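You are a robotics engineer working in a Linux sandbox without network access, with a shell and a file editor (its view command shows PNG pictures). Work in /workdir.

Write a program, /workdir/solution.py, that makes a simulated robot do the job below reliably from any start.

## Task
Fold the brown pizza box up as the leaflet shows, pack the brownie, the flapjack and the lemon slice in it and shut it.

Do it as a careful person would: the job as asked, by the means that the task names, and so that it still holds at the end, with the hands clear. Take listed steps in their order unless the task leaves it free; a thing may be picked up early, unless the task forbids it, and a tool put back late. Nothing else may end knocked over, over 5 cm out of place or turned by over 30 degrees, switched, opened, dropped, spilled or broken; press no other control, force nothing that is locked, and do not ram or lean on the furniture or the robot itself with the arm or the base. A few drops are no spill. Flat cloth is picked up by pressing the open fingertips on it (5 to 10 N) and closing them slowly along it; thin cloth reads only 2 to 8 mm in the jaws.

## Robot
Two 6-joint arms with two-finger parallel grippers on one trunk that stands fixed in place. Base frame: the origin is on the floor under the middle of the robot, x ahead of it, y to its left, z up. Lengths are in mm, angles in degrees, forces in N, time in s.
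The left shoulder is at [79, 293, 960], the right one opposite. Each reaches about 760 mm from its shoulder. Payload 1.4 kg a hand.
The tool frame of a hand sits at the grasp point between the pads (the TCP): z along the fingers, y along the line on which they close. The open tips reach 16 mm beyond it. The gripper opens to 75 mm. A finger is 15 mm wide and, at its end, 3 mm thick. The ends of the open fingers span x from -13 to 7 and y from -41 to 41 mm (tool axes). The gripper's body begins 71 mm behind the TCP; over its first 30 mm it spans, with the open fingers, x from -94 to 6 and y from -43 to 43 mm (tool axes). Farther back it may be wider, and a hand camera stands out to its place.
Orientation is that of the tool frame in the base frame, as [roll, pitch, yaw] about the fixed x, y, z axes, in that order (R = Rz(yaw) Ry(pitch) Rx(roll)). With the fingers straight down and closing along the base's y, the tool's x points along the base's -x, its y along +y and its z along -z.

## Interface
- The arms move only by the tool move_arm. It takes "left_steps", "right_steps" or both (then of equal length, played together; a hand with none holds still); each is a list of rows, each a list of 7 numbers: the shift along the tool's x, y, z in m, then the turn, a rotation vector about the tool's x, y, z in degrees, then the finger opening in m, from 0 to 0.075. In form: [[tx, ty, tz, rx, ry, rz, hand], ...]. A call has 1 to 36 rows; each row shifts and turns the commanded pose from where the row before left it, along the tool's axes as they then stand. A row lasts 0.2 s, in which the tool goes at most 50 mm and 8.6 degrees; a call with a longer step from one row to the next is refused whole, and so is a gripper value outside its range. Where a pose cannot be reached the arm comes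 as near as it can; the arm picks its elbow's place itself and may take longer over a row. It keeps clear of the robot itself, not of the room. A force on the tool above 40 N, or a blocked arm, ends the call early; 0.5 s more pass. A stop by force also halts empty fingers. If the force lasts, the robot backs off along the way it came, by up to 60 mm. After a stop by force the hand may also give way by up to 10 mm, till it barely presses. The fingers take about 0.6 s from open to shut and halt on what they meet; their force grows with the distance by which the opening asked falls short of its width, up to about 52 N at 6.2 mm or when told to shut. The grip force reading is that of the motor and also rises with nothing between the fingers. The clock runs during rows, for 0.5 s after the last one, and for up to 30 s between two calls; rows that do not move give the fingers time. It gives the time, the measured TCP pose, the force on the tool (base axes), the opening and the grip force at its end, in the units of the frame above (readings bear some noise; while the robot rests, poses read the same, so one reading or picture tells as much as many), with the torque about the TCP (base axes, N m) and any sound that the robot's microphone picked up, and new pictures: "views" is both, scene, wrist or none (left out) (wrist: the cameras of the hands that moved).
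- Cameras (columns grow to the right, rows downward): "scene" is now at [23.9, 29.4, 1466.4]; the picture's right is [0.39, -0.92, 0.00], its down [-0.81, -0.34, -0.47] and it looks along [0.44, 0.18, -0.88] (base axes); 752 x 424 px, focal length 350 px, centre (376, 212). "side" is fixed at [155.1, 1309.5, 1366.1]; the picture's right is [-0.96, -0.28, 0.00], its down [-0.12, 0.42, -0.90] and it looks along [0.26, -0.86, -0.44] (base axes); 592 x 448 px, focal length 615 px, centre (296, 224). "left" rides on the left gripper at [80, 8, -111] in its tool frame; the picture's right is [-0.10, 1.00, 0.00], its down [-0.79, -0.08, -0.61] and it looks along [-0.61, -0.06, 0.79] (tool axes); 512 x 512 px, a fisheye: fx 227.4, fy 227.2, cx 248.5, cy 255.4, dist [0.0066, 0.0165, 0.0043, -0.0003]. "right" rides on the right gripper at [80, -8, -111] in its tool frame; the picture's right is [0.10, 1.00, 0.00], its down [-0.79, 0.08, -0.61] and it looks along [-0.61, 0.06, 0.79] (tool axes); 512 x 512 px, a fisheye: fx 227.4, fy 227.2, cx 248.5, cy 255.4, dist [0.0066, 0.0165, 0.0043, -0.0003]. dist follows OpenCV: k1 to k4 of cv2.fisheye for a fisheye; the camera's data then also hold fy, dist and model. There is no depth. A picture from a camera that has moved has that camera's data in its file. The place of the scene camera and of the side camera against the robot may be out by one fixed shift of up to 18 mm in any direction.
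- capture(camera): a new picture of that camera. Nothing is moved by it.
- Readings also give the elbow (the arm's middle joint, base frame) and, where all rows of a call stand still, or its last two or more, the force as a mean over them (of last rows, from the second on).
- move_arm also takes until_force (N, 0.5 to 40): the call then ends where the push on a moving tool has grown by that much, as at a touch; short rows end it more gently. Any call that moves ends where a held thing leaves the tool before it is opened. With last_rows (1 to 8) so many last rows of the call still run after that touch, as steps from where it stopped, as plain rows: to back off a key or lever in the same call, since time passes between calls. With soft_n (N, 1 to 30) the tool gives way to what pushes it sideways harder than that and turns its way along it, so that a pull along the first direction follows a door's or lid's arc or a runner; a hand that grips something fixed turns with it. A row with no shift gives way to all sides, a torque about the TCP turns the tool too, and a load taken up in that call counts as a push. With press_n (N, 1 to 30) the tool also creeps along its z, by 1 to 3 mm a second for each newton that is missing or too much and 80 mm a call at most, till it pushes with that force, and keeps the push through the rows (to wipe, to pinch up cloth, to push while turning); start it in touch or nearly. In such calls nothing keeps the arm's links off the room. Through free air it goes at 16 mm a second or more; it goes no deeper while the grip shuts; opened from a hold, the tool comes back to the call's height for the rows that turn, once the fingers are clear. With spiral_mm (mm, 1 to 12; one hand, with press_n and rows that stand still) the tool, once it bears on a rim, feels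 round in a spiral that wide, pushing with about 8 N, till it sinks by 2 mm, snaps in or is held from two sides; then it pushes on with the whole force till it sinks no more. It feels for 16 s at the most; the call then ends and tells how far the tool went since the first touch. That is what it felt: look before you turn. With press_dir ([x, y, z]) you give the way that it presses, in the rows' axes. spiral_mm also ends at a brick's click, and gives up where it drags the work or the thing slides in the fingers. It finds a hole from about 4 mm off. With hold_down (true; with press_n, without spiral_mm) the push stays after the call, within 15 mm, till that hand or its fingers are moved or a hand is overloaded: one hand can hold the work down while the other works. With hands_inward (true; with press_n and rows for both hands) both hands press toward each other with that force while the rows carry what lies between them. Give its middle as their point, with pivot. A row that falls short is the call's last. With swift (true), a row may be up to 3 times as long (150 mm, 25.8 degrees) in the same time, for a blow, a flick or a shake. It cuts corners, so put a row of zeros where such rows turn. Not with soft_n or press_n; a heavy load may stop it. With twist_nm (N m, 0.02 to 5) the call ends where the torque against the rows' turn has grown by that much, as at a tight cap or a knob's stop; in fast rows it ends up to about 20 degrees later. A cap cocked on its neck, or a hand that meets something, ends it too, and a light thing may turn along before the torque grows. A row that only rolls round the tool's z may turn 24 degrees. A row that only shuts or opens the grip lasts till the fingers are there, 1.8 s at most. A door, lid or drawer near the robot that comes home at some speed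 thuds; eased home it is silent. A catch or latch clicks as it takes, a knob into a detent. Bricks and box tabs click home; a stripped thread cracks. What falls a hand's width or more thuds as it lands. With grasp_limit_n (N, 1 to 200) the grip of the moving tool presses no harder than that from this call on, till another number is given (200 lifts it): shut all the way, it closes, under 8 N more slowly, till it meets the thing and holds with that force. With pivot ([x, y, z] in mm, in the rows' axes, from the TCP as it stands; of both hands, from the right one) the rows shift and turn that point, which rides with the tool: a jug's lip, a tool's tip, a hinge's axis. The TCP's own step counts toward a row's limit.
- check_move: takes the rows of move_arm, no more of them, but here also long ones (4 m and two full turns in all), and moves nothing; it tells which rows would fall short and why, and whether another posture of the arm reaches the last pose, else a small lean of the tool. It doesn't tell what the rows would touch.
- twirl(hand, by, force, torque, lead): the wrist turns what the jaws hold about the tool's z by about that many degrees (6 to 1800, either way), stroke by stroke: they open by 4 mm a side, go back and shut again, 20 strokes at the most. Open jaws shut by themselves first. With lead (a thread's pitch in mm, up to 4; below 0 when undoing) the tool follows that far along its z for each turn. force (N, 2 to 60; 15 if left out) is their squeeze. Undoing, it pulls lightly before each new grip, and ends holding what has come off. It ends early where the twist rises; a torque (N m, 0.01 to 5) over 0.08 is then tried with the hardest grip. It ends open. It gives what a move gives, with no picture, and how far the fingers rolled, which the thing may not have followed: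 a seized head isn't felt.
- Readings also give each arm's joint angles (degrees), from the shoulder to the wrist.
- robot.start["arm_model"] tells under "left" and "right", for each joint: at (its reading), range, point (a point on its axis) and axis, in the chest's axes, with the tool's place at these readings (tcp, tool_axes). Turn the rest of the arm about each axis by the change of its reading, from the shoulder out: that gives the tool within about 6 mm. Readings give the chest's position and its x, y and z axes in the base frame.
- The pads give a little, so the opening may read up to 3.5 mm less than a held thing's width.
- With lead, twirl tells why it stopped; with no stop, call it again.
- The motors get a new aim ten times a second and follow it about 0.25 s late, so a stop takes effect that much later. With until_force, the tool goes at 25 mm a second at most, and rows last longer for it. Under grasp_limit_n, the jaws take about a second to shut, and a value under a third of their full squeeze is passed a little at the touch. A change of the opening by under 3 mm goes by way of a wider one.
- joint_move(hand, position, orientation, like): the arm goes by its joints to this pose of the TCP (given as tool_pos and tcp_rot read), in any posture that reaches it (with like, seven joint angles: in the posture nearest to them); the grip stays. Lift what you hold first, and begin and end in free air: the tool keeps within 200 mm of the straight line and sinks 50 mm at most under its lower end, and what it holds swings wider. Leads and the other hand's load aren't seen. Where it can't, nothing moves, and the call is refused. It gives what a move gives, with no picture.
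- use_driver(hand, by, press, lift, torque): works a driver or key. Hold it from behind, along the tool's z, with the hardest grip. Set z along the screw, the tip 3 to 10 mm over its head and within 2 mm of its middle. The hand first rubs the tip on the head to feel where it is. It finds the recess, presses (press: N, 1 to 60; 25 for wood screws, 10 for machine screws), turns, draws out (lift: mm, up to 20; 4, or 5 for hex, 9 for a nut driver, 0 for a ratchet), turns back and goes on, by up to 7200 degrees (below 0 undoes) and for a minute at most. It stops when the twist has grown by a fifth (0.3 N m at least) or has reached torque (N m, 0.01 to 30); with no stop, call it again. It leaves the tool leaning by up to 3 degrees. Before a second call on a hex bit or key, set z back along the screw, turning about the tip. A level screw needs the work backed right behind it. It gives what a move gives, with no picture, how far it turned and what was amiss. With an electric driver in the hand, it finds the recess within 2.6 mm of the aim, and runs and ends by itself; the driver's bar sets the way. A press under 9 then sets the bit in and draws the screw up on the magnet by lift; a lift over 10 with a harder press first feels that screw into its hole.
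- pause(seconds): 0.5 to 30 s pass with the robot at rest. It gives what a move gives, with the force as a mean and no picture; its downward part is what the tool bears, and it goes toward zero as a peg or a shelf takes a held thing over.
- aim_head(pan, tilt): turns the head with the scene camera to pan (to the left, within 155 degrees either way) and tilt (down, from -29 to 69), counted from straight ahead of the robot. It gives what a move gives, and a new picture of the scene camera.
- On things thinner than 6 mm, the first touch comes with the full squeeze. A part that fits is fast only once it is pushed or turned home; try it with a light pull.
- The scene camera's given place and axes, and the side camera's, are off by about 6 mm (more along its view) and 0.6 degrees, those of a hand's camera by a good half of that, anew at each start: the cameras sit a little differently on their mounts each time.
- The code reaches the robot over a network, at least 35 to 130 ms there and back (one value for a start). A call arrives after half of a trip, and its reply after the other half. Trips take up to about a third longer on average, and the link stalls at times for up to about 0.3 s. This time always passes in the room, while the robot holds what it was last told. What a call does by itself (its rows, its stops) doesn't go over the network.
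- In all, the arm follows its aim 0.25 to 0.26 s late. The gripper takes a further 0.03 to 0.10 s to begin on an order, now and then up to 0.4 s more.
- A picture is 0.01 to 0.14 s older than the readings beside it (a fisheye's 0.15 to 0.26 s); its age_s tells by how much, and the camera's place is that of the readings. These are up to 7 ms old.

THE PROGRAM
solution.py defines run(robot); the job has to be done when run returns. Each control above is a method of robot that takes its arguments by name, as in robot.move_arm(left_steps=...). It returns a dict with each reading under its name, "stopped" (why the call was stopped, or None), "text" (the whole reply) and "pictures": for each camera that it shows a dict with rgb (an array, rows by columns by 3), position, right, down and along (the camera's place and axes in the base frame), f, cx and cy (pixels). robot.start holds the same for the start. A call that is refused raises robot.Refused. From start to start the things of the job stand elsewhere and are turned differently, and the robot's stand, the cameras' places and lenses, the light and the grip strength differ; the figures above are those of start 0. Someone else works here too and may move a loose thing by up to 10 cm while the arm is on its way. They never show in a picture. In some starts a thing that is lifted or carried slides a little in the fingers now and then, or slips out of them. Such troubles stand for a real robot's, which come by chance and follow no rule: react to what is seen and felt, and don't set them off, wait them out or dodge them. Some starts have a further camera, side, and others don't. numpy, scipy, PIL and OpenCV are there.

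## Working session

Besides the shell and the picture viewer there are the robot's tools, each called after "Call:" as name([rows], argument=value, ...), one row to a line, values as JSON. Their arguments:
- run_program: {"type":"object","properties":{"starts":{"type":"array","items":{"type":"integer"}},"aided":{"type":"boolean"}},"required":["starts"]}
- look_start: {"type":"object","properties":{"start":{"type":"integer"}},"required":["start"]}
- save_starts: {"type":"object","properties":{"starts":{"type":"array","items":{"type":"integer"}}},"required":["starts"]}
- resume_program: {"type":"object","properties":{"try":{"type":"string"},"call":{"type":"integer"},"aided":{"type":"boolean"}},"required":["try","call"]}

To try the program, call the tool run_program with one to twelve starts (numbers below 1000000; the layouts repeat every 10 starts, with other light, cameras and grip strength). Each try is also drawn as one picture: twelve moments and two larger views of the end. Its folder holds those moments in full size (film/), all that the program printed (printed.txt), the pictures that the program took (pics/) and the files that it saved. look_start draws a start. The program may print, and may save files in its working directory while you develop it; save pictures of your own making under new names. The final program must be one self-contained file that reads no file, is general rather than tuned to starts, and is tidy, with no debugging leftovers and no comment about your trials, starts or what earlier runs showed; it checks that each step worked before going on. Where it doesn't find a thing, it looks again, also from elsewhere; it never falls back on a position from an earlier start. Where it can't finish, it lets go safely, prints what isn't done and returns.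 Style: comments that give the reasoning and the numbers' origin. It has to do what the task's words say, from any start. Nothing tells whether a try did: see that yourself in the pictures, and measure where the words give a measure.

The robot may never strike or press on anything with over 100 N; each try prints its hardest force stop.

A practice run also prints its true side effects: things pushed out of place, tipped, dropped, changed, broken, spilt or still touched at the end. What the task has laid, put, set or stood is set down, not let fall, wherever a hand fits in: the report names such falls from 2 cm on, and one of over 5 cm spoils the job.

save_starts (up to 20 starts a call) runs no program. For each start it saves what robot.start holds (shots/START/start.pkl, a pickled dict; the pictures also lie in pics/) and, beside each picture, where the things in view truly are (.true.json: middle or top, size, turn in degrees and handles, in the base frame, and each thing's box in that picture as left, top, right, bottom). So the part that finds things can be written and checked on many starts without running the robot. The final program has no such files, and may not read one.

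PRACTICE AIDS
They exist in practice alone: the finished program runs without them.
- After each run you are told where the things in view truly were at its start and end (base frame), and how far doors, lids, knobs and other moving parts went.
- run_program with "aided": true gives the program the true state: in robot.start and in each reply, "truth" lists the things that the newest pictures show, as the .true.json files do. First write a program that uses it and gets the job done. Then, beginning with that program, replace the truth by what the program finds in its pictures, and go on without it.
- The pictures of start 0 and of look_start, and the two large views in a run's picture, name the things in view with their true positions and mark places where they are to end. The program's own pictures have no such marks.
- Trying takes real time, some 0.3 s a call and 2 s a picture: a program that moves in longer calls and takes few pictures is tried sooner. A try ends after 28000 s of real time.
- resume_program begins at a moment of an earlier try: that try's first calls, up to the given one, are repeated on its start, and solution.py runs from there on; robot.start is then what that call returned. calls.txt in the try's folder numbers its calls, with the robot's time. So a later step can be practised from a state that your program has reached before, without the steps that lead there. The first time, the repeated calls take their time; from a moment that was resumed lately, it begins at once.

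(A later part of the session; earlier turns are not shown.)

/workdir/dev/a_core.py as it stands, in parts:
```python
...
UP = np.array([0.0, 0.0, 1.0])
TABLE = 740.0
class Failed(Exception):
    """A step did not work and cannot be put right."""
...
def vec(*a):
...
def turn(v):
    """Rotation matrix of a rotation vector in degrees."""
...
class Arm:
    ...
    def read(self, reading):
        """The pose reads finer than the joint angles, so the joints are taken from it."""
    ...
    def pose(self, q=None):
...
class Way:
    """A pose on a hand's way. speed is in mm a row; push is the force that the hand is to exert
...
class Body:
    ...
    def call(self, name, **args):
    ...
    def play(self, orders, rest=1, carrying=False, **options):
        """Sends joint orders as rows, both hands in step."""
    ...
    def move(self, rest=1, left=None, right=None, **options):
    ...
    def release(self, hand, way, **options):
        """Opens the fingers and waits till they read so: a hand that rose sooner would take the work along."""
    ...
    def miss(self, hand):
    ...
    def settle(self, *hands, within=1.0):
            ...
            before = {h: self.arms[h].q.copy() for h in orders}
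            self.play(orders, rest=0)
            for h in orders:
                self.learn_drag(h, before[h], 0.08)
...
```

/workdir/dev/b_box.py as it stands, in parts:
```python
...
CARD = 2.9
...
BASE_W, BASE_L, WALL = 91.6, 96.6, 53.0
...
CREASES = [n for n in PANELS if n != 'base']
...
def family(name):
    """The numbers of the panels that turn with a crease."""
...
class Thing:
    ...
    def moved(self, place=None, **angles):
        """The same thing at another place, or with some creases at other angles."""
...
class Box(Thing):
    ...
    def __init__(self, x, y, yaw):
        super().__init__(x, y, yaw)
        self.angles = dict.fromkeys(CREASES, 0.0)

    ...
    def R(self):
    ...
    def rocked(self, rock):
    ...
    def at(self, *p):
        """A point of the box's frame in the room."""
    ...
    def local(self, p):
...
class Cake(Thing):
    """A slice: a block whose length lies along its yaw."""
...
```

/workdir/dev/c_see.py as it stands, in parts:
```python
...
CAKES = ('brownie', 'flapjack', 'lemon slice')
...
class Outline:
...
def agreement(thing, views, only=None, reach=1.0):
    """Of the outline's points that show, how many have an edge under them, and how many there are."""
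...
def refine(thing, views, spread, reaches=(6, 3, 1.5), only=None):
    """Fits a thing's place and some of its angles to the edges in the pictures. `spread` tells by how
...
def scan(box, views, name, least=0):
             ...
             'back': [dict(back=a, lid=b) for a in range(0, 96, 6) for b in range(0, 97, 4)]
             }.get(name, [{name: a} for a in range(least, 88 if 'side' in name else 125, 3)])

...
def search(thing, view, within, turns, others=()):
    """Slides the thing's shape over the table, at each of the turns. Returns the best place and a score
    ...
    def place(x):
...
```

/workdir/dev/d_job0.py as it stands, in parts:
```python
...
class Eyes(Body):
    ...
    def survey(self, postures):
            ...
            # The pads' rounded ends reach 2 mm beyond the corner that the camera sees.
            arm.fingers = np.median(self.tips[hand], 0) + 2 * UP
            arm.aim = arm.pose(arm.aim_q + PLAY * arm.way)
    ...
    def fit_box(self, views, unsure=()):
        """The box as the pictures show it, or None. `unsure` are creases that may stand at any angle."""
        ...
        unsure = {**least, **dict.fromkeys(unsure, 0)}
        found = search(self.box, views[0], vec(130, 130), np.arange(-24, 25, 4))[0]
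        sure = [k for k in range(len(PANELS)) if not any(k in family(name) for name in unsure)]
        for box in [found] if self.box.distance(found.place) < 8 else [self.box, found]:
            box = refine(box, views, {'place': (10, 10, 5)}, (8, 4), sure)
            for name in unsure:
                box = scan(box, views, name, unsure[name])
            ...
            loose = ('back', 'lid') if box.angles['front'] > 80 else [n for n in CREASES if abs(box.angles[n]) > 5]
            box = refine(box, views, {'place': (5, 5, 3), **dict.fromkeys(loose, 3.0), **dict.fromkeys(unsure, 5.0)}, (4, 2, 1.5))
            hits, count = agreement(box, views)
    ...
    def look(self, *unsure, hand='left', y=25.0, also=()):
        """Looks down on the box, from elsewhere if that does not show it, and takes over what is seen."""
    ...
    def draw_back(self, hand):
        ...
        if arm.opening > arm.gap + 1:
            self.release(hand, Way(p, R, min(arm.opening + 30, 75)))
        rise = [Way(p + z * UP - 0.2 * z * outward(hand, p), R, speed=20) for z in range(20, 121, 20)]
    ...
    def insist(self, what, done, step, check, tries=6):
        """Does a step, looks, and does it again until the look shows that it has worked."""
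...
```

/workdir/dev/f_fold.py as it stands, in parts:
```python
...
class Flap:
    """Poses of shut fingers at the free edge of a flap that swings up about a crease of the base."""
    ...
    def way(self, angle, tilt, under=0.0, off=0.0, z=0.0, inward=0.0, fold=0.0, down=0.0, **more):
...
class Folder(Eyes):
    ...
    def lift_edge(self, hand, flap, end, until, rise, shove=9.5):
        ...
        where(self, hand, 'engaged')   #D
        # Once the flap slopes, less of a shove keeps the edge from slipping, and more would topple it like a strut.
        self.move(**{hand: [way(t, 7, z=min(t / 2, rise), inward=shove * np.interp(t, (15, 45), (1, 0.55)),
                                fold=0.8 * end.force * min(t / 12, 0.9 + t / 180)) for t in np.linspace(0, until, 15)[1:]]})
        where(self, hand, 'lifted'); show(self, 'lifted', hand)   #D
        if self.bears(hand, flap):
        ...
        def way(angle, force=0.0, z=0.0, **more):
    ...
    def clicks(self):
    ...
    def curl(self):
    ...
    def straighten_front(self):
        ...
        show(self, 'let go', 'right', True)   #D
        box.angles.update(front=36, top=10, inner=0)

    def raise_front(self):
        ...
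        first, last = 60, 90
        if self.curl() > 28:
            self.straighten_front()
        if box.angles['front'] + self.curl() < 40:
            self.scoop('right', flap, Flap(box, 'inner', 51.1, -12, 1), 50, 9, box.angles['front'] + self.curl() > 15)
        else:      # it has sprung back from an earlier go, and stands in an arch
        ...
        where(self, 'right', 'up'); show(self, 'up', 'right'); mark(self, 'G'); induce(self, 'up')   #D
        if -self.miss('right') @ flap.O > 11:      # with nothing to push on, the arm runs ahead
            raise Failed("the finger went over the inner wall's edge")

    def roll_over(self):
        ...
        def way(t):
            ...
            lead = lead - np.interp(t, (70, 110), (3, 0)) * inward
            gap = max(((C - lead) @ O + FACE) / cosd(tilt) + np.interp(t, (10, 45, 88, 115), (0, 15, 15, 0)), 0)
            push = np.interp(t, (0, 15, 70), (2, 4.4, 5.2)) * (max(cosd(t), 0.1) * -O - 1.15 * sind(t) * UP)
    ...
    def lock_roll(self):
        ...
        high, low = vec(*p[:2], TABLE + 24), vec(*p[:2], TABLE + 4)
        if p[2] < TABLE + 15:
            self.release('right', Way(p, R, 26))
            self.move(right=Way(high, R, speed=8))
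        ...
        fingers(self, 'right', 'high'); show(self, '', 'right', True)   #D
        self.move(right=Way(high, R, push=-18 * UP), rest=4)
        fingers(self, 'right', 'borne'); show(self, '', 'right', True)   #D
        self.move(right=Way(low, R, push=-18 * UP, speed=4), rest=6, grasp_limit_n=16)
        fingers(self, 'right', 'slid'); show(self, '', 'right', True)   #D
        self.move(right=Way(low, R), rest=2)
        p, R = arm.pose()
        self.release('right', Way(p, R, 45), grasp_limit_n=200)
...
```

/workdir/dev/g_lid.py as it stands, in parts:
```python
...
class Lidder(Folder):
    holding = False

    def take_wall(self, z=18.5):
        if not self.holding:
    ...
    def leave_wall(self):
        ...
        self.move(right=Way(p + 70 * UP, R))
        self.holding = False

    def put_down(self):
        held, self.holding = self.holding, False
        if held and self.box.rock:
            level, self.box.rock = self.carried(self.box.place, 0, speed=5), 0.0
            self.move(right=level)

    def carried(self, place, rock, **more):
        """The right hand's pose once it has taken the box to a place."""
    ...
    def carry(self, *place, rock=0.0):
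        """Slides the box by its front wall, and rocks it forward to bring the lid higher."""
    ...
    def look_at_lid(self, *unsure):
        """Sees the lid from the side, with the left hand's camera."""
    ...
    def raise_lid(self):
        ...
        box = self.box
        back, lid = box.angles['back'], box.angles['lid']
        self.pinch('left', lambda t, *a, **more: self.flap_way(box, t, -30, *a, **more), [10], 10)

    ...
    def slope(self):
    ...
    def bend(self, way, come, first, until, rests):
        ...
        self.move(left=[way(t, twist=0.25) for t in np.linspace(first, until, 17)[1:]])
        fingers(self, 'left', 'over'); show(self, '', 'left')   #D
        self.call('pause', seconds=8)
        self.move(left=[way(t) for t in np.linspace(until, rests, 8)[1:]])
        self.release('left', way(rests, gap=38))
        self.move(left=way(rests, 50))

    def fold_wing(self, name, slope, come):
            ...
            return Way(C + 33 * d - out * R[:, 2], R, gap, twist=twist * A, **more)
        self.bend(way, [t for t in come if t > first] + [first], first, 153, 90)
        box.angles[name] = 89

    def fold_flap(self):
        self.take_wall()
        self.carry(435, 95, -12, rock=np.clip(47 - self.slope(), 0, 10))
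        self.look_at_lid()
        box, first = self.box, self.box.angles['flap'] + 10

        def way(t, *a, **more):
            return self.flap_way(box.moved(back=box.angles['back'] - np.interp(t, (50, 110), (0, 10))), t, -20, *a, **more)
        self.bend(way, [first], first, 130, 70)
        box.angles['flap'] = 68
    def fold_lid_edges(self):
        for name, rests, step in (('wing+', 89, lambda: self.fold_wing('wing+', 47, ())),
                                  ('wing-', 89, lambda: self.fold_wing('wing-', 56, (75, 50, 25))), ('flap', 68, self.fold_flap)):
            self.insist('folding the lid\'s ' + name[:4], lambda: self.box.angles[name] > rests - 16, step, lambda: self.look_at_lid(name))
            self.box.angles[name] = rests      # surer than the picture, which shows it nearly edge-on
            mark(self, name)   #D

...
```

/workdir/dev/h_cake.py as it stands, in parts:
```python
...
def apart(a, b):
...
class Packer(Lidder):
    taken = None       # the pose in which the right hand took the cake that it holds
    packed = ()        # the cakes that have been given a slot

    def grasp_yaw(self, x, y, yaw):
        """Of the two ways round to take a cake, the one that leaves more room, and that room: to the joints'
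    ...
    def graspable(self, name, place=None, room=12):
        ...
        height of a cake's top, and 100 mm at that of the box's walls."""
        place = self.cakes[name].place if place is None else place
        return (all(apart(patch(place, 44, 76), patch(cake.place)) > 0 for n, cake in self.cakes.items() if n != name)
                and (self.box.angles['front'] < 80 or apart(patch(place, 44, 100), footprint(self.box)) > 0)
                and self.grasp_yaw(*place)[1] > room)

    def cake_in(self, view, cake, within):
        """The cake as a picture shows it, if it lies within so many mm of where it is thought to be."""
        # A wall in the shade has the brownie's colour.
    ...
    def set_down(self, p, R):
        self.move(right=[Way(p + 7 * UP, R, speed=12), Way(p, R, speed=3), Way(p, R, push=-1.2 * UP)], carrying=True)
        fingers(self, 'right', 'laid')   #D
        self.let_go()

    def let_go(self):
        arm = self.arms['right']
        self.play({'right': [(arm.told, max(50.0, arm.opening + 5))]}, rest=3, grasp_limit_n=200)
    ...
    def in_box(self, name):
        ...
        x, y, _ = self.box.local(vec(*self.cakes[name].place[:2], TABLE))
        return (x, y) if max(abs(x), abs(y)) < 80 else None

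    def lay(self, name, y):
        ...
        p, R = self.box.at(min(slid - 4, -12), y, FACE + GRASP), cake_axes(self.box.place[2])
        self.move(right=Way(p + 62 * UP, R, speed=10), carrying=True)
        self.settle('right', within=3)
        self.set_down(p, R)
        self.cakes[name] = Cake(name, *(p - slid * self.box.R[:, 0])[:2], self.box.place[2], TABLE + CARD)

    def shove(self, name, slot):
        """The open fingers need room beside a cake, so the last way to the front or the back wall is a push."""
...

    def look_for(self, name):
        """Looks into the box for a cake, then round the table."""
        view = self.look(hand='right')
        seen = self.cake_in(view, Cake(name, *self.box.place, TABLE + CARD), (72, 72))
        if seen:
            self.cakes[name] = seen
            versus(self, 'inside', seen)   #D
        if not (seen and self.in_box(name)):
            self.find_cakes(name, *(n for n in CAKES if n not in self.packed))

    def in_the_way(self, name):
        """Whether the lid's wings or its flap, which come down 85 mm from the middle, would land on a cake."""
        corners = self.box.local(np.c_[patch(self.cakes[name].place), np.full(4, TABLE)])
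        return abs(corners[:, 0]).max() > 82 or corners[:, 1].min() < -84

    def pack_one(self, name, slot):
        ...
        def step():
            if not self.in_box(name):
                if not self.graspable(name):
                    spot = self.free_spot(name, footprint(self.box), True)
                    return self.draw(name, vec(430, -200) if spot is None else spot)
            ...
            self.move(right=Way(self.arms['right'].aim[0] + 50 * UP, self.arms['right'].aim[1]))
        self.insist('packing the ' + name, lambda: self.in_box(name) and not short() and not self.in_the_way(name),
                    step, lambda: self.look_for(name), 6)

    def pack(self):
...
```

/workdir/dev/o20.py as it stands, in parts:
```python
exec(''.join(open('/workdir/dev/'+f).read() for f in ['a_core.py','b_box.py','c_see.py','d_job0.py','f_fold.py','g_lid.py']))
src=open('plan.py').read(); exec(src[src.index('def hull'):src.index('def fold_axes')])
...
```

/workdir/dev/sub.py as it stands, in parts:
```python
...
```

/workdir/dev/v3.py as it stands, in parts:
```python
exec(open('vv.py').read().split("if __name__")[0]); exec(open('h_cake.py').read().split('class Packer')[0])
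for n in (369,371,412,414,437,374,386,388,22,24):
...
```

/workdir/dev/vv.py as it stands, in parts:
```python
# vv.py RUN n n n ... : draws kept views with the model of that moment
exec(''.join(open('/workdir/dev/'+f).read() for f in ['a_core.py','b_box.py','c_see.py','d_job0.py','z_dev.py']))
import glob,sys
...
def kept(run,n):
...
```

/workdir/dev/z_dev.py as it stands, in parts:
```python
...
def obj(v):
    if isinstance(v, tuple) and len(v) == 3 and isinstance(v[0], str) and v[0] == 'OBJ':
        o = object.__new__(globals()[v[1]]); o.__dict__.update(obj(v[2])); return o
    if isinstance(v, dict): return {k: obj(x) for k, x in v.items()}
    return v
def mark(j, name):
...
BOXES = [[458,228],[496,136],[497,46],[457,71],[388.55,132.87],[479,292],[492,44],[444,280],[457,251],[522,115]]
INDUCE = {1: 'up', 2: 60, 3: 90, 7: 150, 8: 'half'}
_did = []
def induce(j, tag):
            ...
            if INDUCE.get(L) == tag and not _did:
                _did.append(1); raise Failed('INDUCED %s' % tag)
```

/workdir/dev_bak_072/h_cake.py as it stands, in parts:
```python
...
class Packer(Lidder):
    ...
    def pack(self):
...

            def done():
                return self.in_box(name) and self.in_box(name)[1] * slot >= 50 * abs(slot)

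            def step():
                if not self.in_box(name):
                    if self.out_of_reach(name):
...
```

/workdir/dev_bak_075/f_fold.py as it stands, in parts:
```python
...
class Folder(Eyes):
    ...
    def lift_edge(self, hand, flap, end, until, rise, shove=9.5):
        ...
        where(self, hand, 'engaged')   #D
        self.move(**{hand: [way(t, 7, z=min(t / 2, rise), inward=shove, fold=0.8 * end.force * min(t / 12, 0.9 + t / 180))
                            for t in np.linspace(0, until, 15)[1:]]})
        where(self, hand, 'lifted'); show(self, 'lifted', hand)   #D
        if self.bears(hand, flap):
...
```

View /workdir/tmp/a.png

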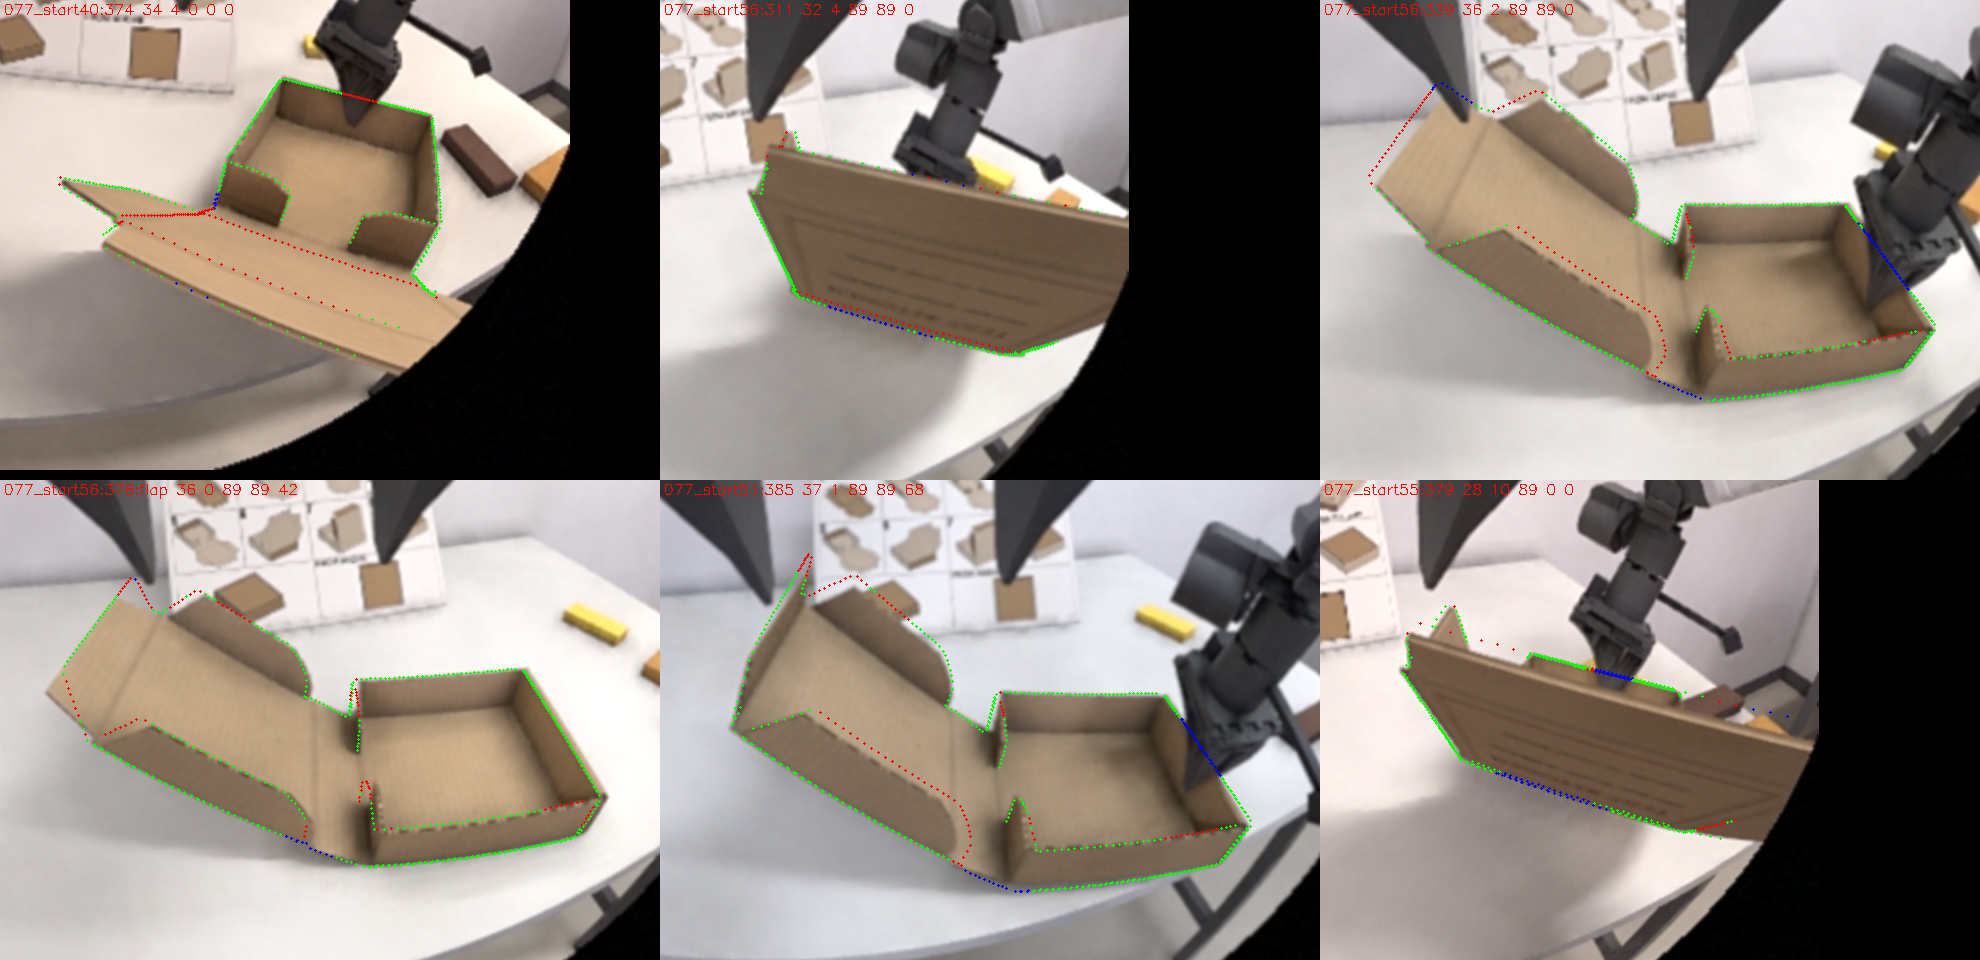

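```bash
cd /workdir/dev; grep -n 'rock' *.py | grep -vE '^(o|t|v|w)[0-9]+\.py' | cut -c1-170; cat e.py | head -40; cat dry
```

```text
b_box.py:98:    """The box. It may be rocked forward about the foot of its front wall."""
b_box.py:101:    name, rock = 'card', 0.0
b_box.py:109:        return turn(UP * self.place[2]) @ turn((self.rock, 0, 0))
b_box.py:111:    def rocked(self, rock):
b_box.py:113:        other.rock = rock
g_lid.py:21:        if held and self.box.rock:
g_lid.py:22:            level, self.box.rock = self.carried(self.box.place, 0, speed=5), 0.0
g_lid.py:25:    def carried(self, place, rock, **more):
g_lid.py:27:        (p, R), box = self.arms['right'].aim, self.box.moved(place).rocked(rock)
g_lid.py:30:    def carry(self, *place, rock=0.0):
g_lid.py:31:        """Slides the box by its front wall, and rocks it forward to bring the lid higher."""
g_lid.py:33:        n = int(max(box.distance(place) / 12, abs(rock - box.rock) / 2)) + 2
g_lid.py:34:        self.move(right=[self.carried(x[:3], x[3]) for x in np.linspace((*box.place, box.rock), (*place, rock), n)[1:]])
g_lid.py:35:        self.box = box.moved(place).rocked(rock)
g_lid.py:37:            self.holding, self.box.rock = False, 0.0
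g_lid.py:77:        def way(t, lid, flap=-10.0, rock=0.0, **more):
g_lid.py:78:            return self.flap_way(box.rocked(rock).moved(back=t, lid=lid), flap, -30, **more)
g_lid.py:81:        self.move(left=[way(back + (50 - back) * k, lid + (8 - lid) * min(4 * k, 1), 10 - 20 * min(4 * k, 1), box.rock * (1 - k),
g_lid.py:83:                  right=[self.carried(box.place, box.rock * (1 - k)) for k in shares], rest=0)
g_lid.py:84:        box.rock = 0.0
g_lid.py:100:            self.carry(430, 52, 8, rock=np.clip(18 - self.slope() / 2, 0, 18))
g_lid.py:119:        self.carry(440, 30, 45, rock=np.clip(slope - self.slope(), 0, 18))
g_lid.py:134:        self.carry(435, 95, -12, rock=np.clip(47 - self.slope(), 0, 10))


_run = run
def run(robot):
    if robot.start['time_s'] > 1 and RESUME is None:
        print(robot.start['text'])
        for c in ('scene', 'left', 'right'): robot.capture(camera=c)
        return
    try:
        _run(robot)
    except Exception:
        LOG(traceback.format_exc()[-700:])
#!/usr/bin/env python3
# dry [layouts]: runs solution.py against a robot that is always where it was aimed, with perfect eyes
import sys,os,pickle,json,traceback; sys.path.insert(0,'/workdir'); os.chdir('/workdir/tmp')
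import solution as S, numpy as np
S.RESUME=None
for n in ('keep','versus','gauge','mark','where','fingers','show','induce'): setattr(S,n,lambda *a,**k:None)
def LOG(*a):
    if a and isinstance(a[0],str) and (a[0].startswith('!!') or 'Error' in a[0] or 'Failed' in a[0]): print(*a)
S.LOG=LOG
G=dict(S.__dict__); src=open('/workdir/dev/plan.py').read(); exec(src[src.index('def hull'):src.index('def fold_axes')]+src[src.index('def plate'):src.index('def path_balls')],G)
EDGE=[295,332,295,247,243,292,285,238,285,290]; END=[-360,-365,-464,-465,-360,-262,-415,-320,-350,-368]
def here(): return ' '.join([f'{f.name}:{f.lineno}' for f in traceback.extract_stack() if 'solution' in f.filename and f.name not in('move','orders','step','<dictcomp>','<lambda>','insist')][-2:])
def fs(): return {f.name for f in traceback.extract_stack()}
low={}; cur={}
def note(k,v,*more):
    if v<low.get(k,(99,))[0]: low[k]=(round(v),'L%d'%cur['L'],*more)
def call(self,name,**a):
    self.robot.n+=1
    for h,arm in self.arms.items():
        arm.q=arm.aim_q+S.PLAY*arm.way; arm.opening=arm.gap
        if arm.gap==0: arm.opening=40 if fs()&{'lift','set_down','bring_over','lay'} else 0 if 'press_roll' in fs() else 8 if h=='right' and fs()&{'grip_wall','roll_over','lock_roll','carry'} else 2
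    self.heard+=' click' if 'press_roll' in here() else ''
    return {**cur['st'],'stopped':None}
S.Body.call=call
o=S.Arm.order
def order(self,p,R,push):
    r=self.solve(p,R)[1]
    if r<12: note((self.hand,here()),r,p.round(),self.solve(p,R)[0].round())
    out=o(self,p,R,push)
    P,A,tcp,ax=S.links(self.hand,self.aim_q); J=np.c_[np.cross(A,(tcp-P)/1000),A]
    f=np.linalg.norm(np.linalg.solve(J,self.way*S.vec(.5,1.4,1.3,1,.9,.7)*S.STIFF+J@push)[:3])
    if f>PH: note(('phantom',self.hand,here()),-f,p.round(),self.aim_q.round())
    H=G['hull'](self.gap); z=(p+H[:,:3]@R.T)[:,2]-H[:,3]-S.TABLE
    k=np.argmin(np.where(H[:,2]<-40,z,99))
    if z[k]<25: note(('table',self.hand,here()),z[k],H[k],p.round())
    return out
PH=float(os.environ.get('PH',33))
S.Arm.order=order
op=S.Body.play
def play(self,orders,*a,**k):
    for i in range(0,max(len(o) for o in orders.values()),2):
        B={}
        for h,arm in self.arms.items():
            q,g=orders[h][min(i,len(orders[h])-1)] if h in orders else (arm.told,arm.gap)
            _,_,p,R=S.links(h,q); B[h]=G['balls'](h,p+R@S.TIP,R,g)[0]
        for tag,v,lim in (('apart',G['apart'](B['left'],B['right']),42),('plate',min(G['plate'](b[:27]) for b in B.values()),36)):
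            if v<lim: note((tag,here()),v,'row',i)
    return op(self,orders,*a,**k)
S.Body.play=play
E=S.Eyes
class V:
    def coloured(s,n): return None
    def pixels(s,P): return P
S.sample=lambda im,P: 1.*(np.arange(len(P))<29)
E.hand_view=E.scene_view=lambda *a:V()
E.seen_in=lambda s,v:s.box
def survey(self,postures):
    self.park(*S.HANDS); self.box=self.box or S.Box(*cur['T']['brown pizza box']); self.edge,self.end=EDGE[cur['L']],END[cur['L']]
    for hand,s in S.SIDE.items():
        for x,y,z,out,aside,roll in postures: self.move(**{hand:self.look_way(hand,self.box.at(0,0,z)+(x,s*y,0),out,s*aside,s*roll)})
        p,R=self.arms[hand].aim; self.move(**{hand:[S.Way(p+40*S.UP,R),self.park_way(hand)]})
E.survey=survey
def fit_box(self,views,unsure=(),**k):
    for n in unsure:
        if n=='front': pass
        if 'ear' in n: self.box.angles[n]=88
    return self.box
E.fit_box=fit_box
S.Folder.bears=lambda *a:True
def cake_in(self,view,cake,*a,**k): 
    c=cake.moved(cur['T'][cake.name]); return c
S.Packer.cake_in=cake_in
for fn in ('draw','lift','let_go','shove'):
    def wrap(fn=fn,f=getattr(S.Packer,fn)):
        def g(self,*a,**k):
            if fn=='let_go': p,R=self.arms['right'].aim; cur['T'][cur['held']]=S.vec(p[0]-12*R[0,0],p[1]-12*R[1,0],np.degrees(np.arctan2(R[1,0],R[0,0]))%180); cur['moves']+=' %s>%d,%d'%(cur['held'][0],p[0],p[1])
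            r=f(self,*a,**k)
            if fn=='draw': cur['T'][a[0]][:2]=a[1][:2]; cur['moves']+=' %s~%d,%d'%(a[0][0],*a[1][:2])
            if fn=='shove': cur['T'][a[0]][:2]=self.box.at(-8,a[1],0)[:2]
            if fn=='lift': cur['held']=a[0]
            return r
        setattr(S.Packer,fn,g)
    wrap()
BOX=[[458,228,-3.8],[496,136,1.7],[497,46,16.7],[457,71,22.4],[388.55,132.87,-11.05],[479,292,21],[492,44,18],[444,280,12],[457,251,-16.4],[522,115,9.3]]
for L in map(int,sys.argv[1:] or range(10)):
    T={}
    for k in (L,L+10):
        for f in ('scene','right','left'): T.update({t['name']:S.vec(*t['centre'][:2],t['yaw']) for t in json.load(open(f'/workdir/shots/{k}/pics/000_{f}.true.json'))['things'] if t['name'] in S.CAKES})
    T['brown pizza box']=BOX[L]
    cur.update(L=L,T=T,moves='',st=pickle.load(open(f'/workdir/shots/{L}/start.pkl','rb')))
    class Rb: start=cur['st']; Refused=KeyError
    S.run(Rb()); print(L,cur['moves'],flush=True)
for k,v in low.items(): print(*k,*v)
```

```bash
cd /workdir/dev; python3 - <<'EOF'
from sub import sub
sub('b_box.py',
("""    \"\"\"The box. It may be rocked forward about the foot of its front wall.\"\"\"""", """    \"\"\"The box. Besides its creases' angles it has one more, 'rock': how far it is tipped forward about
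    the foot of its front wall.\"\"\""""),
("    name, rock = 'card', 0.0\n", "    name = 'card'\n"),
("dict.fromkeys(CREASES, 0.0)", "dict.fromkeys((*CREASES, 'rock'), 0.0)"),
("turn((self.rock, 0, 0))\n\n    def rocked(self, rock):\n        other = self.moved()\n        other.rock = rock\n        return other\n", "turn((self.angles['rock'], 0, 0))\n"))
sub('g_lid.py',
("    holding = False\n\n", "    holding = False      # whether the right hand has the front wall in its jaws\n    rock = 0.0           # how far that hand has tipped it; the box itself sags back by up to 4 degrees\n\n"),
("""        held, self.holding = self.holding, False
        if held and self.box.rock:
            level, self.box.rock = self.carried(self.box.place, 0, speed=5), 0.0
            self.move(right=level)
""", """        level = self.carried(self.box.place, 0, speed=5) if self.holding and self.rock else None
        self.holding, self.rock, self.box = False, 0.0, self.box and self.box.moved(rock=0.0)
        if level:
            self.move(right=level)
"""),
("""        (p, R), box = self.arms['right'].aim, self.box.moved(place).rocked(rock)
        return Way(box.at(*self.box.local(p)), box.R @ self.box.R.T @ R, **more)
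""", """        (p, R), now, then = self.arms['right'].aim, self.box.moved(rock=self.rock), self.box.moved(place, rock=rock)
        return Way(then.at(*now.local(p)), then.R @ now.R.T @ R, **more)
"""),
("abs(rock - box.rock)", "abs(rock - self.rock)"),
("np.linspace((*box.place, box.rock),", "np.linspace((*box.place, self.rock),"),
("        self.box = box.moved(place).rocked(rock)\n", "        self.box, self.rock = box.moved(place, rock=rock), rock\n"),
("            self.holding, self.box.rock = False, 0.0\n", "            self.holding = False\n"),
("box.rocked(rock).moved(back=t, lid=lid)", "box.moved(back=t, lid=lid, rock=rock)"),
("        back, lid = box.angles['back'], box.angles['lid']\n", "        back, lid, rock = (box.angles[n] for n in ('back', 'lid', 'rock'))\n"),
("10 - 20 * min(4 * k, 1), box.rock * (1 - k),", "10 - 20 * min(4 * k, 1), rock * (1 - k),"),
("self.carried(box.place, box.rock * (1 - k))", "self.carried(box.place, self.rock * (1 - k))"),
("        box.rock = 0.0\n", "        self.rock = box.angles['rock'] = 0.0\n"))
sub('d_job0.py',
("""            box = refine(box, views, {'place': (10, 10, 5)}, (8, 4), sure)
""", """            box = refine(box, views, {'place': (10, 10, 5), **rock}, (8, 4), sure)
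"""),
("        found = search(self.box, views[0]", "        rock = {'rock': 3.0} if angles['rock'] else {}\n        found = search(self.box, views[0]"),
("**dict.fromkeys(loose, 3.0), **dict.fromkeys(unsure, 5.0)}", "**rock, **dict.fromkeys(loose, 3.0), **dict.fromkeys(unsure, 5.0)}"))
sub('z_dev.py', ("o.__dict__.update(obj(v[2])); return o", "o.__dict__.update(obj(v[2]))\n        if v[1] == 'Box': o.angles.setdefault('rock', o.__dict__.pop('rock', 0.0))\n        return o"))
sub('v10.py', ("rock {b.rock:.0f}/", "rock {b.angles['rock']:.0f}>{f.angles['rock']:.0f}/"))
EOF
cat > v10.py <<'EOF'
# v10.py RUNS : refits the lid views; merits of a folded / an unfolded wing or flap
exec(open('/workdir/dev/vv.py').read().split("if __name__")[0])
import os
from multiprocessing import Pool
LOG=lambda *a:None
def one(a):
    run,n,kind=a
    v,b,c,t,g=kept(run,n)
    for k in ('wing+','wing-','flap'):
        if k in t: b.angles[k]=t[k]['now']
    name=kind[0]; rests=68 if name=='flap' else 89
    b.angles[name]=rests if kind[1] else 0
    j=object.__new__(Eyes); j.box=b
    f=j.fit_box([v])
    if f is None: return f'{run} {n} NONE',0,kind,0
    h,cnt=agreement(f,[v],family('back'))
    def merit(a):
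        h,c=agreement(f.moved(**{name:a}),[v],family(name),1.5); return h-.45*c
    low=max((merit(a),a) for a in range(-6,rests-30,3)); hi=max(merit(a) for a in range(rests-6,rests+7,3))
    return f"{run[4:]} {n} {name} {kind[1]} rock {b.angles['rock']:.0f}>{f.angles['rock']:.0f}/{t['box']['tilt'] if 'box' in t else '-'} back {f.angles['back']:.0f}/{t.get('back',{}).get('now','-')} lid {f.angles['lid']:.0f}/{t.get('lid',{}).get('now','-')} share {h/max(cnt,1):.2f} low {low[0]:.0f}@{low[1]} hi {hi:.0f}",h/max(cnt,1),kind,low[0]-hi
jobs=[]
for pat in sys.argv[1:]:
  for d in sorted(glob.glob(f'/workdir/runs/{pat}*')):
    L=open(d+'/log.txt').read()
    if 'MARK K8' not in L: continue
    L=L.split('MARK K7')[1]
    for name in ('wing+','wing-','flap'):
        part,L=L.split('MARK '+name,1); ns=[int(m) for m in re.findall(r'V (\d+) lid',part)]
        jobs+=[(os.path.basename(d),ns[0],(name,False)),(os.path.basename(d),ns[-1],(name,True))]
with Pool(os.cpu_count()) as P: R=P.map(one,jobs)
for name in ('wing+','wing-','flap'):
    for done in (False,True):
        r=[x for x in R if x[2]==(name,done)]
        print(name,done,'share',np.round(np.sort([x[1] for x in r])*100).astype(int)); print('    low-hi',np.round(np.sort([x[3] for x in r])).astype(int))
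for x in R:
    if 'start56' in x[0] or 'start51' in x[0]: print(x[0])
EOF
time python3 v10.py 077 075
```

```text
wing+ False share [53 53 55 56 57 57 57 57 58 59 59 61 63 65 69 69 71 75 82 85]
    low-hi [35 36 37 38 38 38 38 38 38 38 38 39 39 39 40 40 40 41 41 46]
wing+ True share [56 56 57 57 58 59 59 59 59 60 60 61 71 71 72 80 80 81 81 81]
    low-hi [-39 -39 -39 -38 -38 -38 -38 -38 -37 -36 -35 -35 -35 -33 -32 -30 -30 -30 -29 -26]
wing- False share [38 64 64 65 73 74 75 78 81 83 84 86 87 87 87 90 90 93 95 96]
    low-hi [ 0  1  3  4  4  4  4  4  4  5  6  6  6  8  9  9  9 10 12 17]
wing- True share [61 70 79 82 83 85 87 87 89 89 90 92 93 94 96 96 96 97 97 98]
    low-hi [-13 -13  -9  -7  -6  -5  -4  -3  -3  -2  -2  -1   0   0   0   0   0   1   1   3]
flap False share [88 89 89 92 93 93 94 94 94 95 95 95 95 96 97 97 97 97 98 99]
    low-hi [29 30 30 31 32 32 33 34 34 35 36 37 37 37 37 37 38 39 39 40]
flap True share [81 85 88 89 91 91 92 93 93 94 94 94 94 95 95 95 95 95 97 97]
    low-hi [-35 -35 -34 -34 -34 -34 -34 -33 -32 -31 -30 -30 -29 -29 -29 -23 -23 -22 -21 -18]
start51 317 wing+ False rock 8>6/7 back 37/- lid 3/- share 0.57 low 20@0 hi -17
start51 329 wing+ True rock 8>7/8 back 34/- lid 5/- share 0.59 low -16@36 hi 21
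start51 332 wing- False rock 18>17/17 back 34/- lid 3/6.1 share 0.64 low 2@-3 hi -10
start51 358 wing- True rock 0>0/0 back 35/32.2 lid 4/6.6 share 0.79 low -0@33 hi 6
start51 372 flap False rock 7>4/6 back 36/32.2 lid 4/- share 0.95 low 17@-6 hi -19
start51 385 flap True rock 7>4/6 back 35/- lid 3/- share 0.94 low -10@36 hi 23
start56 285 wing+ False rock 9>8/8 back 32/- lid 6/- share 0.56 low 20@0 hi -18
start56 297 wing+ True rock 9>7/8 back 34/- lid 4/- share 0.61 low -17@54 hi 21
start56 300 wing- False rock 18>13/17 back 33/- lid 9/5.4 share 0.93 low 2@12 hi -1
start56 325 wing- True rock 0>0/0 back 32/32.7 lid 8/5.4 share 0.87 low -0@45 hi 8
start56 339 flap False rock 8>5/5 back 34/32.8 lid 4/- share 0.99 low 19@-6 hi -18
start56 476 flap True rock 10>9/10 back 21/19.4 lid 4/- share 0.95 low -12@36 hi 17
real	0m31.182s
user	0m58.988s
sys	0m0.967s
```

```bash
cd /workdir/dev; cat > v12.py <<'EOF'
exec(open('/workdir/dev/vv.py').read().split("if __name__")[0])
import os
from multiprocessing import Pool
LOG=lambda *a:None
def one(a):
    run,n,name,done=a
    v,b,c,t,g=kept(run,n)
    for k in ('wing+','wing-','flap'):
        if k in t: b.angles[k]=t[k]['now']
    b.angles[name]=68 if name=='flap' else 89
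    j=object.__new__(Eyes); j.box=b
    f=j.fit_box([v],[name])
    return name,done,round(f.angles[name]) if f else -999
jobs=[]
for pat in sys.argv[1:]:
  for d in sorted(glob.glob(f'/workdir/runs/{pat}*')):
    L=open(d+'/log.txt').read(); r=os.path.basename(d)
    if 'MARK K8' not in L: continue
    P={}; L=L.split('MARK K6')[1]
    for name in ('K7','wing+','wing-','flap'):
        part,L=L.split('MARK '+name,1); P[name]=[int(m) for m in re.findall(r'V (\d+) lid',part)]
    jobs+=[(r,P['wing+'][0],'wing+',0),(r,P['wing+'][-1],'wing+',1),(r,P['K7'][-1],'wing-',0),(r,P['flap'][0],'wing-',1),(r,P['flap'][0],'flap',0),(r,P['flap'][-1],'flap',1)]
with Pool(os.cpu_count()) as P: R=P.map(one,jobs)
for k in sorted({r[:2] for r in R}): print(k,sorted(r[2] for r in R if r[:2]==k))
EOF
time python3 v12.py 077 075
```

```text
('flap', 0) [-5, -4, -4, -3, -3, -2, -2, -2, -1, -1, -1, -1, -1, -1, -1, -1, -1, 0, 0, 1]
('flap', 1) [68, 68, 69, 69, 69, 69, 70, 70, 70, 70, 70, 70, 71, 71, 71, 71, 71, 73, 77, 80]
('wing+', 0) [-5, -3, -3, -3, -3, -2, -2, -2, -1, -1, -1, 0, 0, 0, 0, 0, 0, 1, 3, 121]
('wing+', 1) [88, 88, 88, 88, 89, 89, 89, 89, 89, 89, 89, 89, 90, 90, 90, 90, 90, 90, 91, 94]
('wing-', 0) [-6, -3, -2, -2, -2, -2, -1, -1, 0, 0, 0, 1, 1, 1, 1, 1, 1, 1, 10, 12]
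('wing-', 1) [86, 87, 87, 88, 88, 88, 88, 88, 88, 88, 88, 88, 88, 89, 89, 89, 89, 90, 91, 91]
real	0m34.094s
user	1m5.559s
sys	0m1.205s
```

```bash
cd /workdir/dev; python3 - <<'EOF'
from sub import sub
sub('a_core.py',
("            self.play(orders, rest=0)\n", "            LOG('      settle', *[self.miss(h) for h in orders])   #D\n            self.play(orders, rest=2)      # the soft arm swings for about 0.4 s after a step\n"))
sub('g_lid.py',
("""        fingers(self, 'left', 'over'); show(self, '', 'left')   #D
        self.call('pause', seconds=8)
""", """        fingers(self, 'left', 'over'); show(self, '', 'left')   #D
        if self.arms['left'].opening < 0.6:
            raise Failed('the card slipped out of the fingers')
        self.call('pause', seconds=8)
"""),
("""        self.bend(way, [t for t in come if t > first] + [first], first, 153, 90)
        box.angles[name] = 89

    def fold_flap(self):
        self.take_wall()
        self.carry(435, 95, -12, rock=np.clip(47 - self.slope(), 0, 10))
        self.look_at_lid()
""", """        self.bend(way, [t for t in come if t > first] + [first], first, 153, 90)
        box.angles[name] = 89

    def turn_to_flap(self, *unsure):
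        \"\"\"Turns the flap toward the left hand, whose camera then sees the near wing as well.\"\"\"
        self.take_wall()
        self.carry(435, 95, -12, rock=np.clip(47 - self.slope(), 0, 10))
        self.look_at_lid(*unsure)

    def fold_flap(self):
        self.turn_to_flap()
"""),
("""        for name, rests, step in (('wing+', 89, lambda: self.fold_wing('wing+', 47, ())),
                                  ('wing-', 89, lambda: self.fold_wing('wing-', 56, (75, 50, 25))), ('flap', 68, self.fold_flap)):
            self.insist('folding the lid\\'s ' + name[:4], lambda: self.box.angles[name] > rests - 16, step, lambda: self.look_at_lid(name))
            self.box.angles[name] = rests      # surer than the picture, which shows it nearly edge-on
""", """        for name, rests, step, look in (('wing+', 89, lambda: self.fold_wing('wing+', 47, ()), self.look_at_lid),
                                        ('wing-', 89, lambda: self.fold_wing('wing-', 56, (75, 50, 25)), self.turn_to_flap),
                                        ('flap', 68, self.fold_flap, self.look_at_lid)):
            self.insist("folding the lid's " + name[:4], lambda: self.box.angles[name] > rests - 16, step, lambda: look(name))
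            self.box.angles[name] = rests      # surer than the picture, which shows it nearly edge-on
"""))
sub('c_see.py',
("range(least, 88 if 'side' in name else 125, 3)", "range(least, 88 if 'side' in name else 125 if 'ear' in name else 100, 3)"))
sub('f_fold.py',
("""        # Once the flap slopes, less of a shove keeps the edge from slipping, and more would topple it like a strut.
        self.move(**{hand: [way(t, 7, z=min(t / 2, rise), inward=shove * np.interp(t, (15, 45), (1, 0.55)),
                                fold=0.8 * end.force * min(t / 12, 0.9 + t / 180)) for t in np.linspace(0, until, 15)[1:]]})
""", """        self.move(**{hand: [way(t, 7, z=min(t / 2, rise), inward=shove, fold=0.8 * end.force * min(t / 12, 0.9 + t / 180))
                            for t in np.linspace(0, until, 15)[1:]]})
"""),
("Flap(box, 'inner', 51.1, -12, 1)", "Flap(box.moved(front=0, top=0), 'inner', 51.1, -12, 1)"),
("""        if -self.miss('right') @ flap.O > 11:      # with nothing to push on, the arm runs ahead
            raise Failed("the finger went over the inner wall's edge")
""", ""),
("np.interp(t, (10, 45, 88, 115), (0, 15, 15, 0))", "np.interp(t, (0, 30, 55, 88, 115), (0, 26, 30, 15, 0))"),
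("""        if p[2] < TABLE + 15:
            self.release('right', Way(p, R, 26))""", """        if p[2] < TABLE + 15:
            self.release('right', Way(p, R, 26))"""),
("""        self.move(right=Way(high, R, push=-18 * UP), rest=4)
        fingers(self, 'right', 'borne'); show(self, '', 'right', True)   #D
        self.move(right=Way(low, R, push=-18 * UP, speed=4), rest=6, grasp_limit_n=16)
        fingers(self, 'right', 'slid'); show(self, '', 'right', True)   #D
        self.move(right=Way(low, R), rest=2)
""", """        # The grip is eased in two steps, so that the hand does not drop.
        for goal, grip in ((high, 200), (high, 20), (low, 16)):
            if self.clicks() < 2:
                self.move(right=Way(goal, R, push=-18 * UP, speed=4), rest=5, grasp_limit_n=grip)
                fingers(self, 'right', 'slid'); show(self, '', 'right', True)   #D
        self.move(right=Way(arm.pose()[0], R), rest=2)
"""))
sub('d_job0.py',
("self.release(hand, Way(p, R, min(arm.opening + 30, 75)))", "self.release(hand, Way(p, R, min(arm.opening + 30, 75)), grasp_limit_n=200)"))
EOF
grep -n "def lock_roll" -A28 f_fold.py
```

```text
337:    def lock_roll(self):
338-        """Begins with the roll in the jaws. The tabs lie over their slots only while it is squeezed, so the
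339-        fingers slide down it with a light grip, and their friction draws the inner wall down."""
340-        arm = self.arms['right']
341-        p, R = arm.pose()
342-        high, low = vec(*p[:2], TABLE + 24), vec(*p[:2], TABLE + 4)
343-        if p[2] < TABLE + 15:
344-            self.release('right', Way(p, R, 26))
345-            self.move(right=Way(high, R, speed=8))
346-            self.move(right=Way(high, R, 0), rest=4)
347-        fingers(self, 'right', 'high'); show(self, '', 'right', True)   #D
348-        # The grip is eased in two steps, so that the hand does not drop.
349-        for goal, grip in ((high, 200), (high, 20), (low, 16)):
350-            if self.clicks() < 2:
351-                self.move(right=Way(goal, R, push=-18 * UP, speed=4), rest=5, grasp_limit_n=grip)
352-                fingers(self, 'right', 'slid'); show(self, '', 'right', True)   #D
353-        self.move(right=Way(arm.pose()[0], R), rest=2)
354-        p, R = arm.pose()
355-        self.release('right', Way(p, R, 45), grasp_limit_n=200)
356-        self.move(right=Way(vec(*p[:2], TABLE + 103), R))
357-        show(self, 'open', 'right', True)   #D
358-        if self.clicks() < 2:
359-            self.press_roll(vec(*p[:2], TABLE + 58))
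360-        self.park('right')
361-
362-    def press_roll(self, top):
363-        """Sets the shut fingers across the roll's top and bears down, for tabs that have caught but not clicked."""
364-        arm, Y = self.arms['right'], self.box.R[:, 1]
365-        top, across = top + Y, frame(-UP, -Y) @ turn((12, 0, 0))
```

```bash
cd /workdir/dev; python3 - <<'EOF'
from sub import sub
sub('f_fold.py',
("""            if self.clicks() < 2:
                self.move(right=Way(goal, R, push=-18 * UP, speed=4), rest=5, grasp_limit_n=grip)
""", """            if goal is high or self.clicks() < 2:
                self.move(right=Way(goal, R, push=-18 * UP, speed=4), rest=5, grasp_limit_n=grip)
"""),
("box.angles.update(front=36, top=10, inner=0)", "box.angles.update(front=31, top=min(first[1] / 2, 30), inner=0)"),
("if self.curl() > 28:", "if self.curl() > 40:"))
sub('h_cake.py',
("""    packed = ()        # the cakes that have been given a slot
""", """    packed = ()        # the cakes that have been given a slot
    laid = ()          # those that have been set down in the box
"""),
("""        place = self.cakes[name].place if place is None else place
        return (all(apart(patch(place, 44, 76), patch(cake.place)) > 0 for n, cake in self.cakes.items() if n != name)
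                and (self.box.angles['front'] < 80 or apart(patch(place, 44, 100), footprint(self.box)) > 0)
                and self.grasp_yaw(*place)[1] > room)
""", """        place = self.cakes[name].place if place is None else place
        fingers = patch(place, 44, 100)
        clear = (self.box.angles['front'] < 80 or apart(fingers, footprint(self.box)) > 0
                 or abs(self.box.local(np.c_[fingers, np.full(4, TABLE)])[:, :2]).max() < 88)
        return (clear and all(apart(patch(place, 44, 76), patch(cake.place)) > 0 for n, cake in self.cakes.items() if n != name)
                and self.grasp_yaw(*place)[1] > room)
""".replace('fingers = ', 'span = ').replace('apart(fingers', 'apart(span').replace('np.c_[fingers', 'np.c_[span')),
("""        self.move(right=[Way(p + 7 * UP, R, speed=12), Way(p, R, speed=3), Way(p, R, push=-1.2 * UP)], carrying=True)
        fingers(self, 'right', 'laid')   #D
        self.let_go()
""", """        self.move(right=[Way(p + 7 * UP, R, speed=12), Way(p, R, speed=3), Way(p, R, push=-1.2 * UP)], carrying=True)
        fingers(self, 'right', 'laid')   #D
        if self.miss('right')[2] > 11:      # half a cake's height
            raise Failed('something lies under the cake')
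        self.let_go()
"""),
("""        self.cakes[name] = Cake(name, *(p - slid * self.box.R[:, 0])[:2], self.box.place[2], TABLE + CARD)
""", """        self.cakes[name] = Cake(name, *(p - slid * self.box.R[:, 0])[:2], self.box.place[2], TABLE + CARD)
        self.laid += (name,)
"""),
("""        self.move(right=Way(p + 62 * UP, R, speed=10), carrying=True)
""", """        induce(self, 'drop')   #D
        self.move(right=Way(p + 62 * UP, R, speed=10), carrying=True)
"""),
("""    def look_for(self, name):
        \"\"\"Looks into the box for a cake, then round the table.\"\"\"
        view = self.look(hand='right')
        seen = self.cake_in(view, Cake(name, *self.box.place, TABLE + CARD), (72, 72))
        if seen:
            self.cakes[name] = seen
            versus(self, 'inside', seen)   #D
        if not (seen and self.in_box(name)):
            self.find_cakes(name, *(n for n in CAKES if n not in self.packed))
""", """    def look_for(self, name):
        \"\"\"Looks into the box for a cake and for those before it; then round the table, if it is not there.\"\"\"
        before, view = self.box, self.look(hand='right')
        for n in self.packed:
            seen = self.cake_in(view, Cake(n, *self.box.place, TABLE + CARD), (76, 76))
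            if seen:
                self.cakes[n] = seen
                versus(self, 'inside', seen)   #D
            elif n != name:      # hidden behind a wall; it goes where the box goes
                x, y, yaw = self.cakes[n].place
                self.cakes[n].place = vec(*self.box.at(*before.local(vec(x, y, TABLE)))[:2], yaw + self.box.place[2] - before.place[2])
        if not (seen and self.in_box(name)):
            self.find_cakes(name, *(n for n in CAKES if n not in self.packed))
"""),
("return (x, y) if max(abs(x), abs(y)) < 80 else None", "return (x, y) if max(abs(x), abs(y)) < BASE_W else None"),
("""            if not self.in_box(name):
                if not self.graspable(name):
""", """            # One that has slipped into the box may lie askew, so it is taken up again if there is room.
            if not self.in_box(name) or name not in self.laid and self.graspable(name):
                if not self.graspable(name):
"""),
("""        self.insist('packing the ' + name, lambda: self.in_box(name) and not short() and not self.in_the_way(name),
                    step, lambda: self.look_for(name), 6)
""", """
        def done():
            return self.in_box(name) and (name in self.laid or not self.graspable(name)) and not short() and not self.in_the_way(name)
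        self.insist('packing the ' + name, done, step, lambda: self.look_for(name), 8)
"""))
sub('z_dev.py', ("INDUCE = {1: 'up', 2: 60, 3: 90, 7: 150, 8: 'half'}", "INDUCE = {1: 'drop', 4: 'drop', 3: 90}"),
("                _did.append(1); raise", "                if tag == 'drop': j.play({'right': [(j.arms['right'].told, 50.0)]}, rest=3)\n                _did.append(1); raise"))
EOF
sed -n '/def pack_one/,/def pack(/p' h_cake.py
```

```text
    def pack_one(self, name, slot):
        def short():
            return np.sign(slot) * (slot - self.in_box(name)[1]) > 12

        def step():
            # One that has slipped into the box may lie askew, so it is taken up again if there is room.
            if not self.in_box(name) or name not in self.laid and self.graspable(name):
                if not self.graspable(name):
                    spot = self.free_spot(name, footprint(self.box), True)
                    return self.draw(name, vec(430, -200) if spot is None else spot)
                middle = np.mean([(self.in_box(n) or (0, 0))[1] for n in CAKES if n != name])
                self.lift(name)
                self.lay(name, 36 * np.sign(slot) or middle)
            elif self.in_the_way(name):
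                return self.draw(name, self.box.at(-4, max(self.in_box(name)[1], SLOTS[1] + 4), 0))
            if slot:
                self.shove(name, slot)
            self.move(right=Way(self.arms['right'].aim[0] + 50 * UP, self.arms['right'].aim[1]))

        def done():
            return self.in_box(name) and (name in self.laid or not self.graspable(name)) and not short() and not self.in_the_way(name)
        self.insist('packing the ' + name, done, step, lambda: self.look_for(name), 8)

    def pack(self):
```

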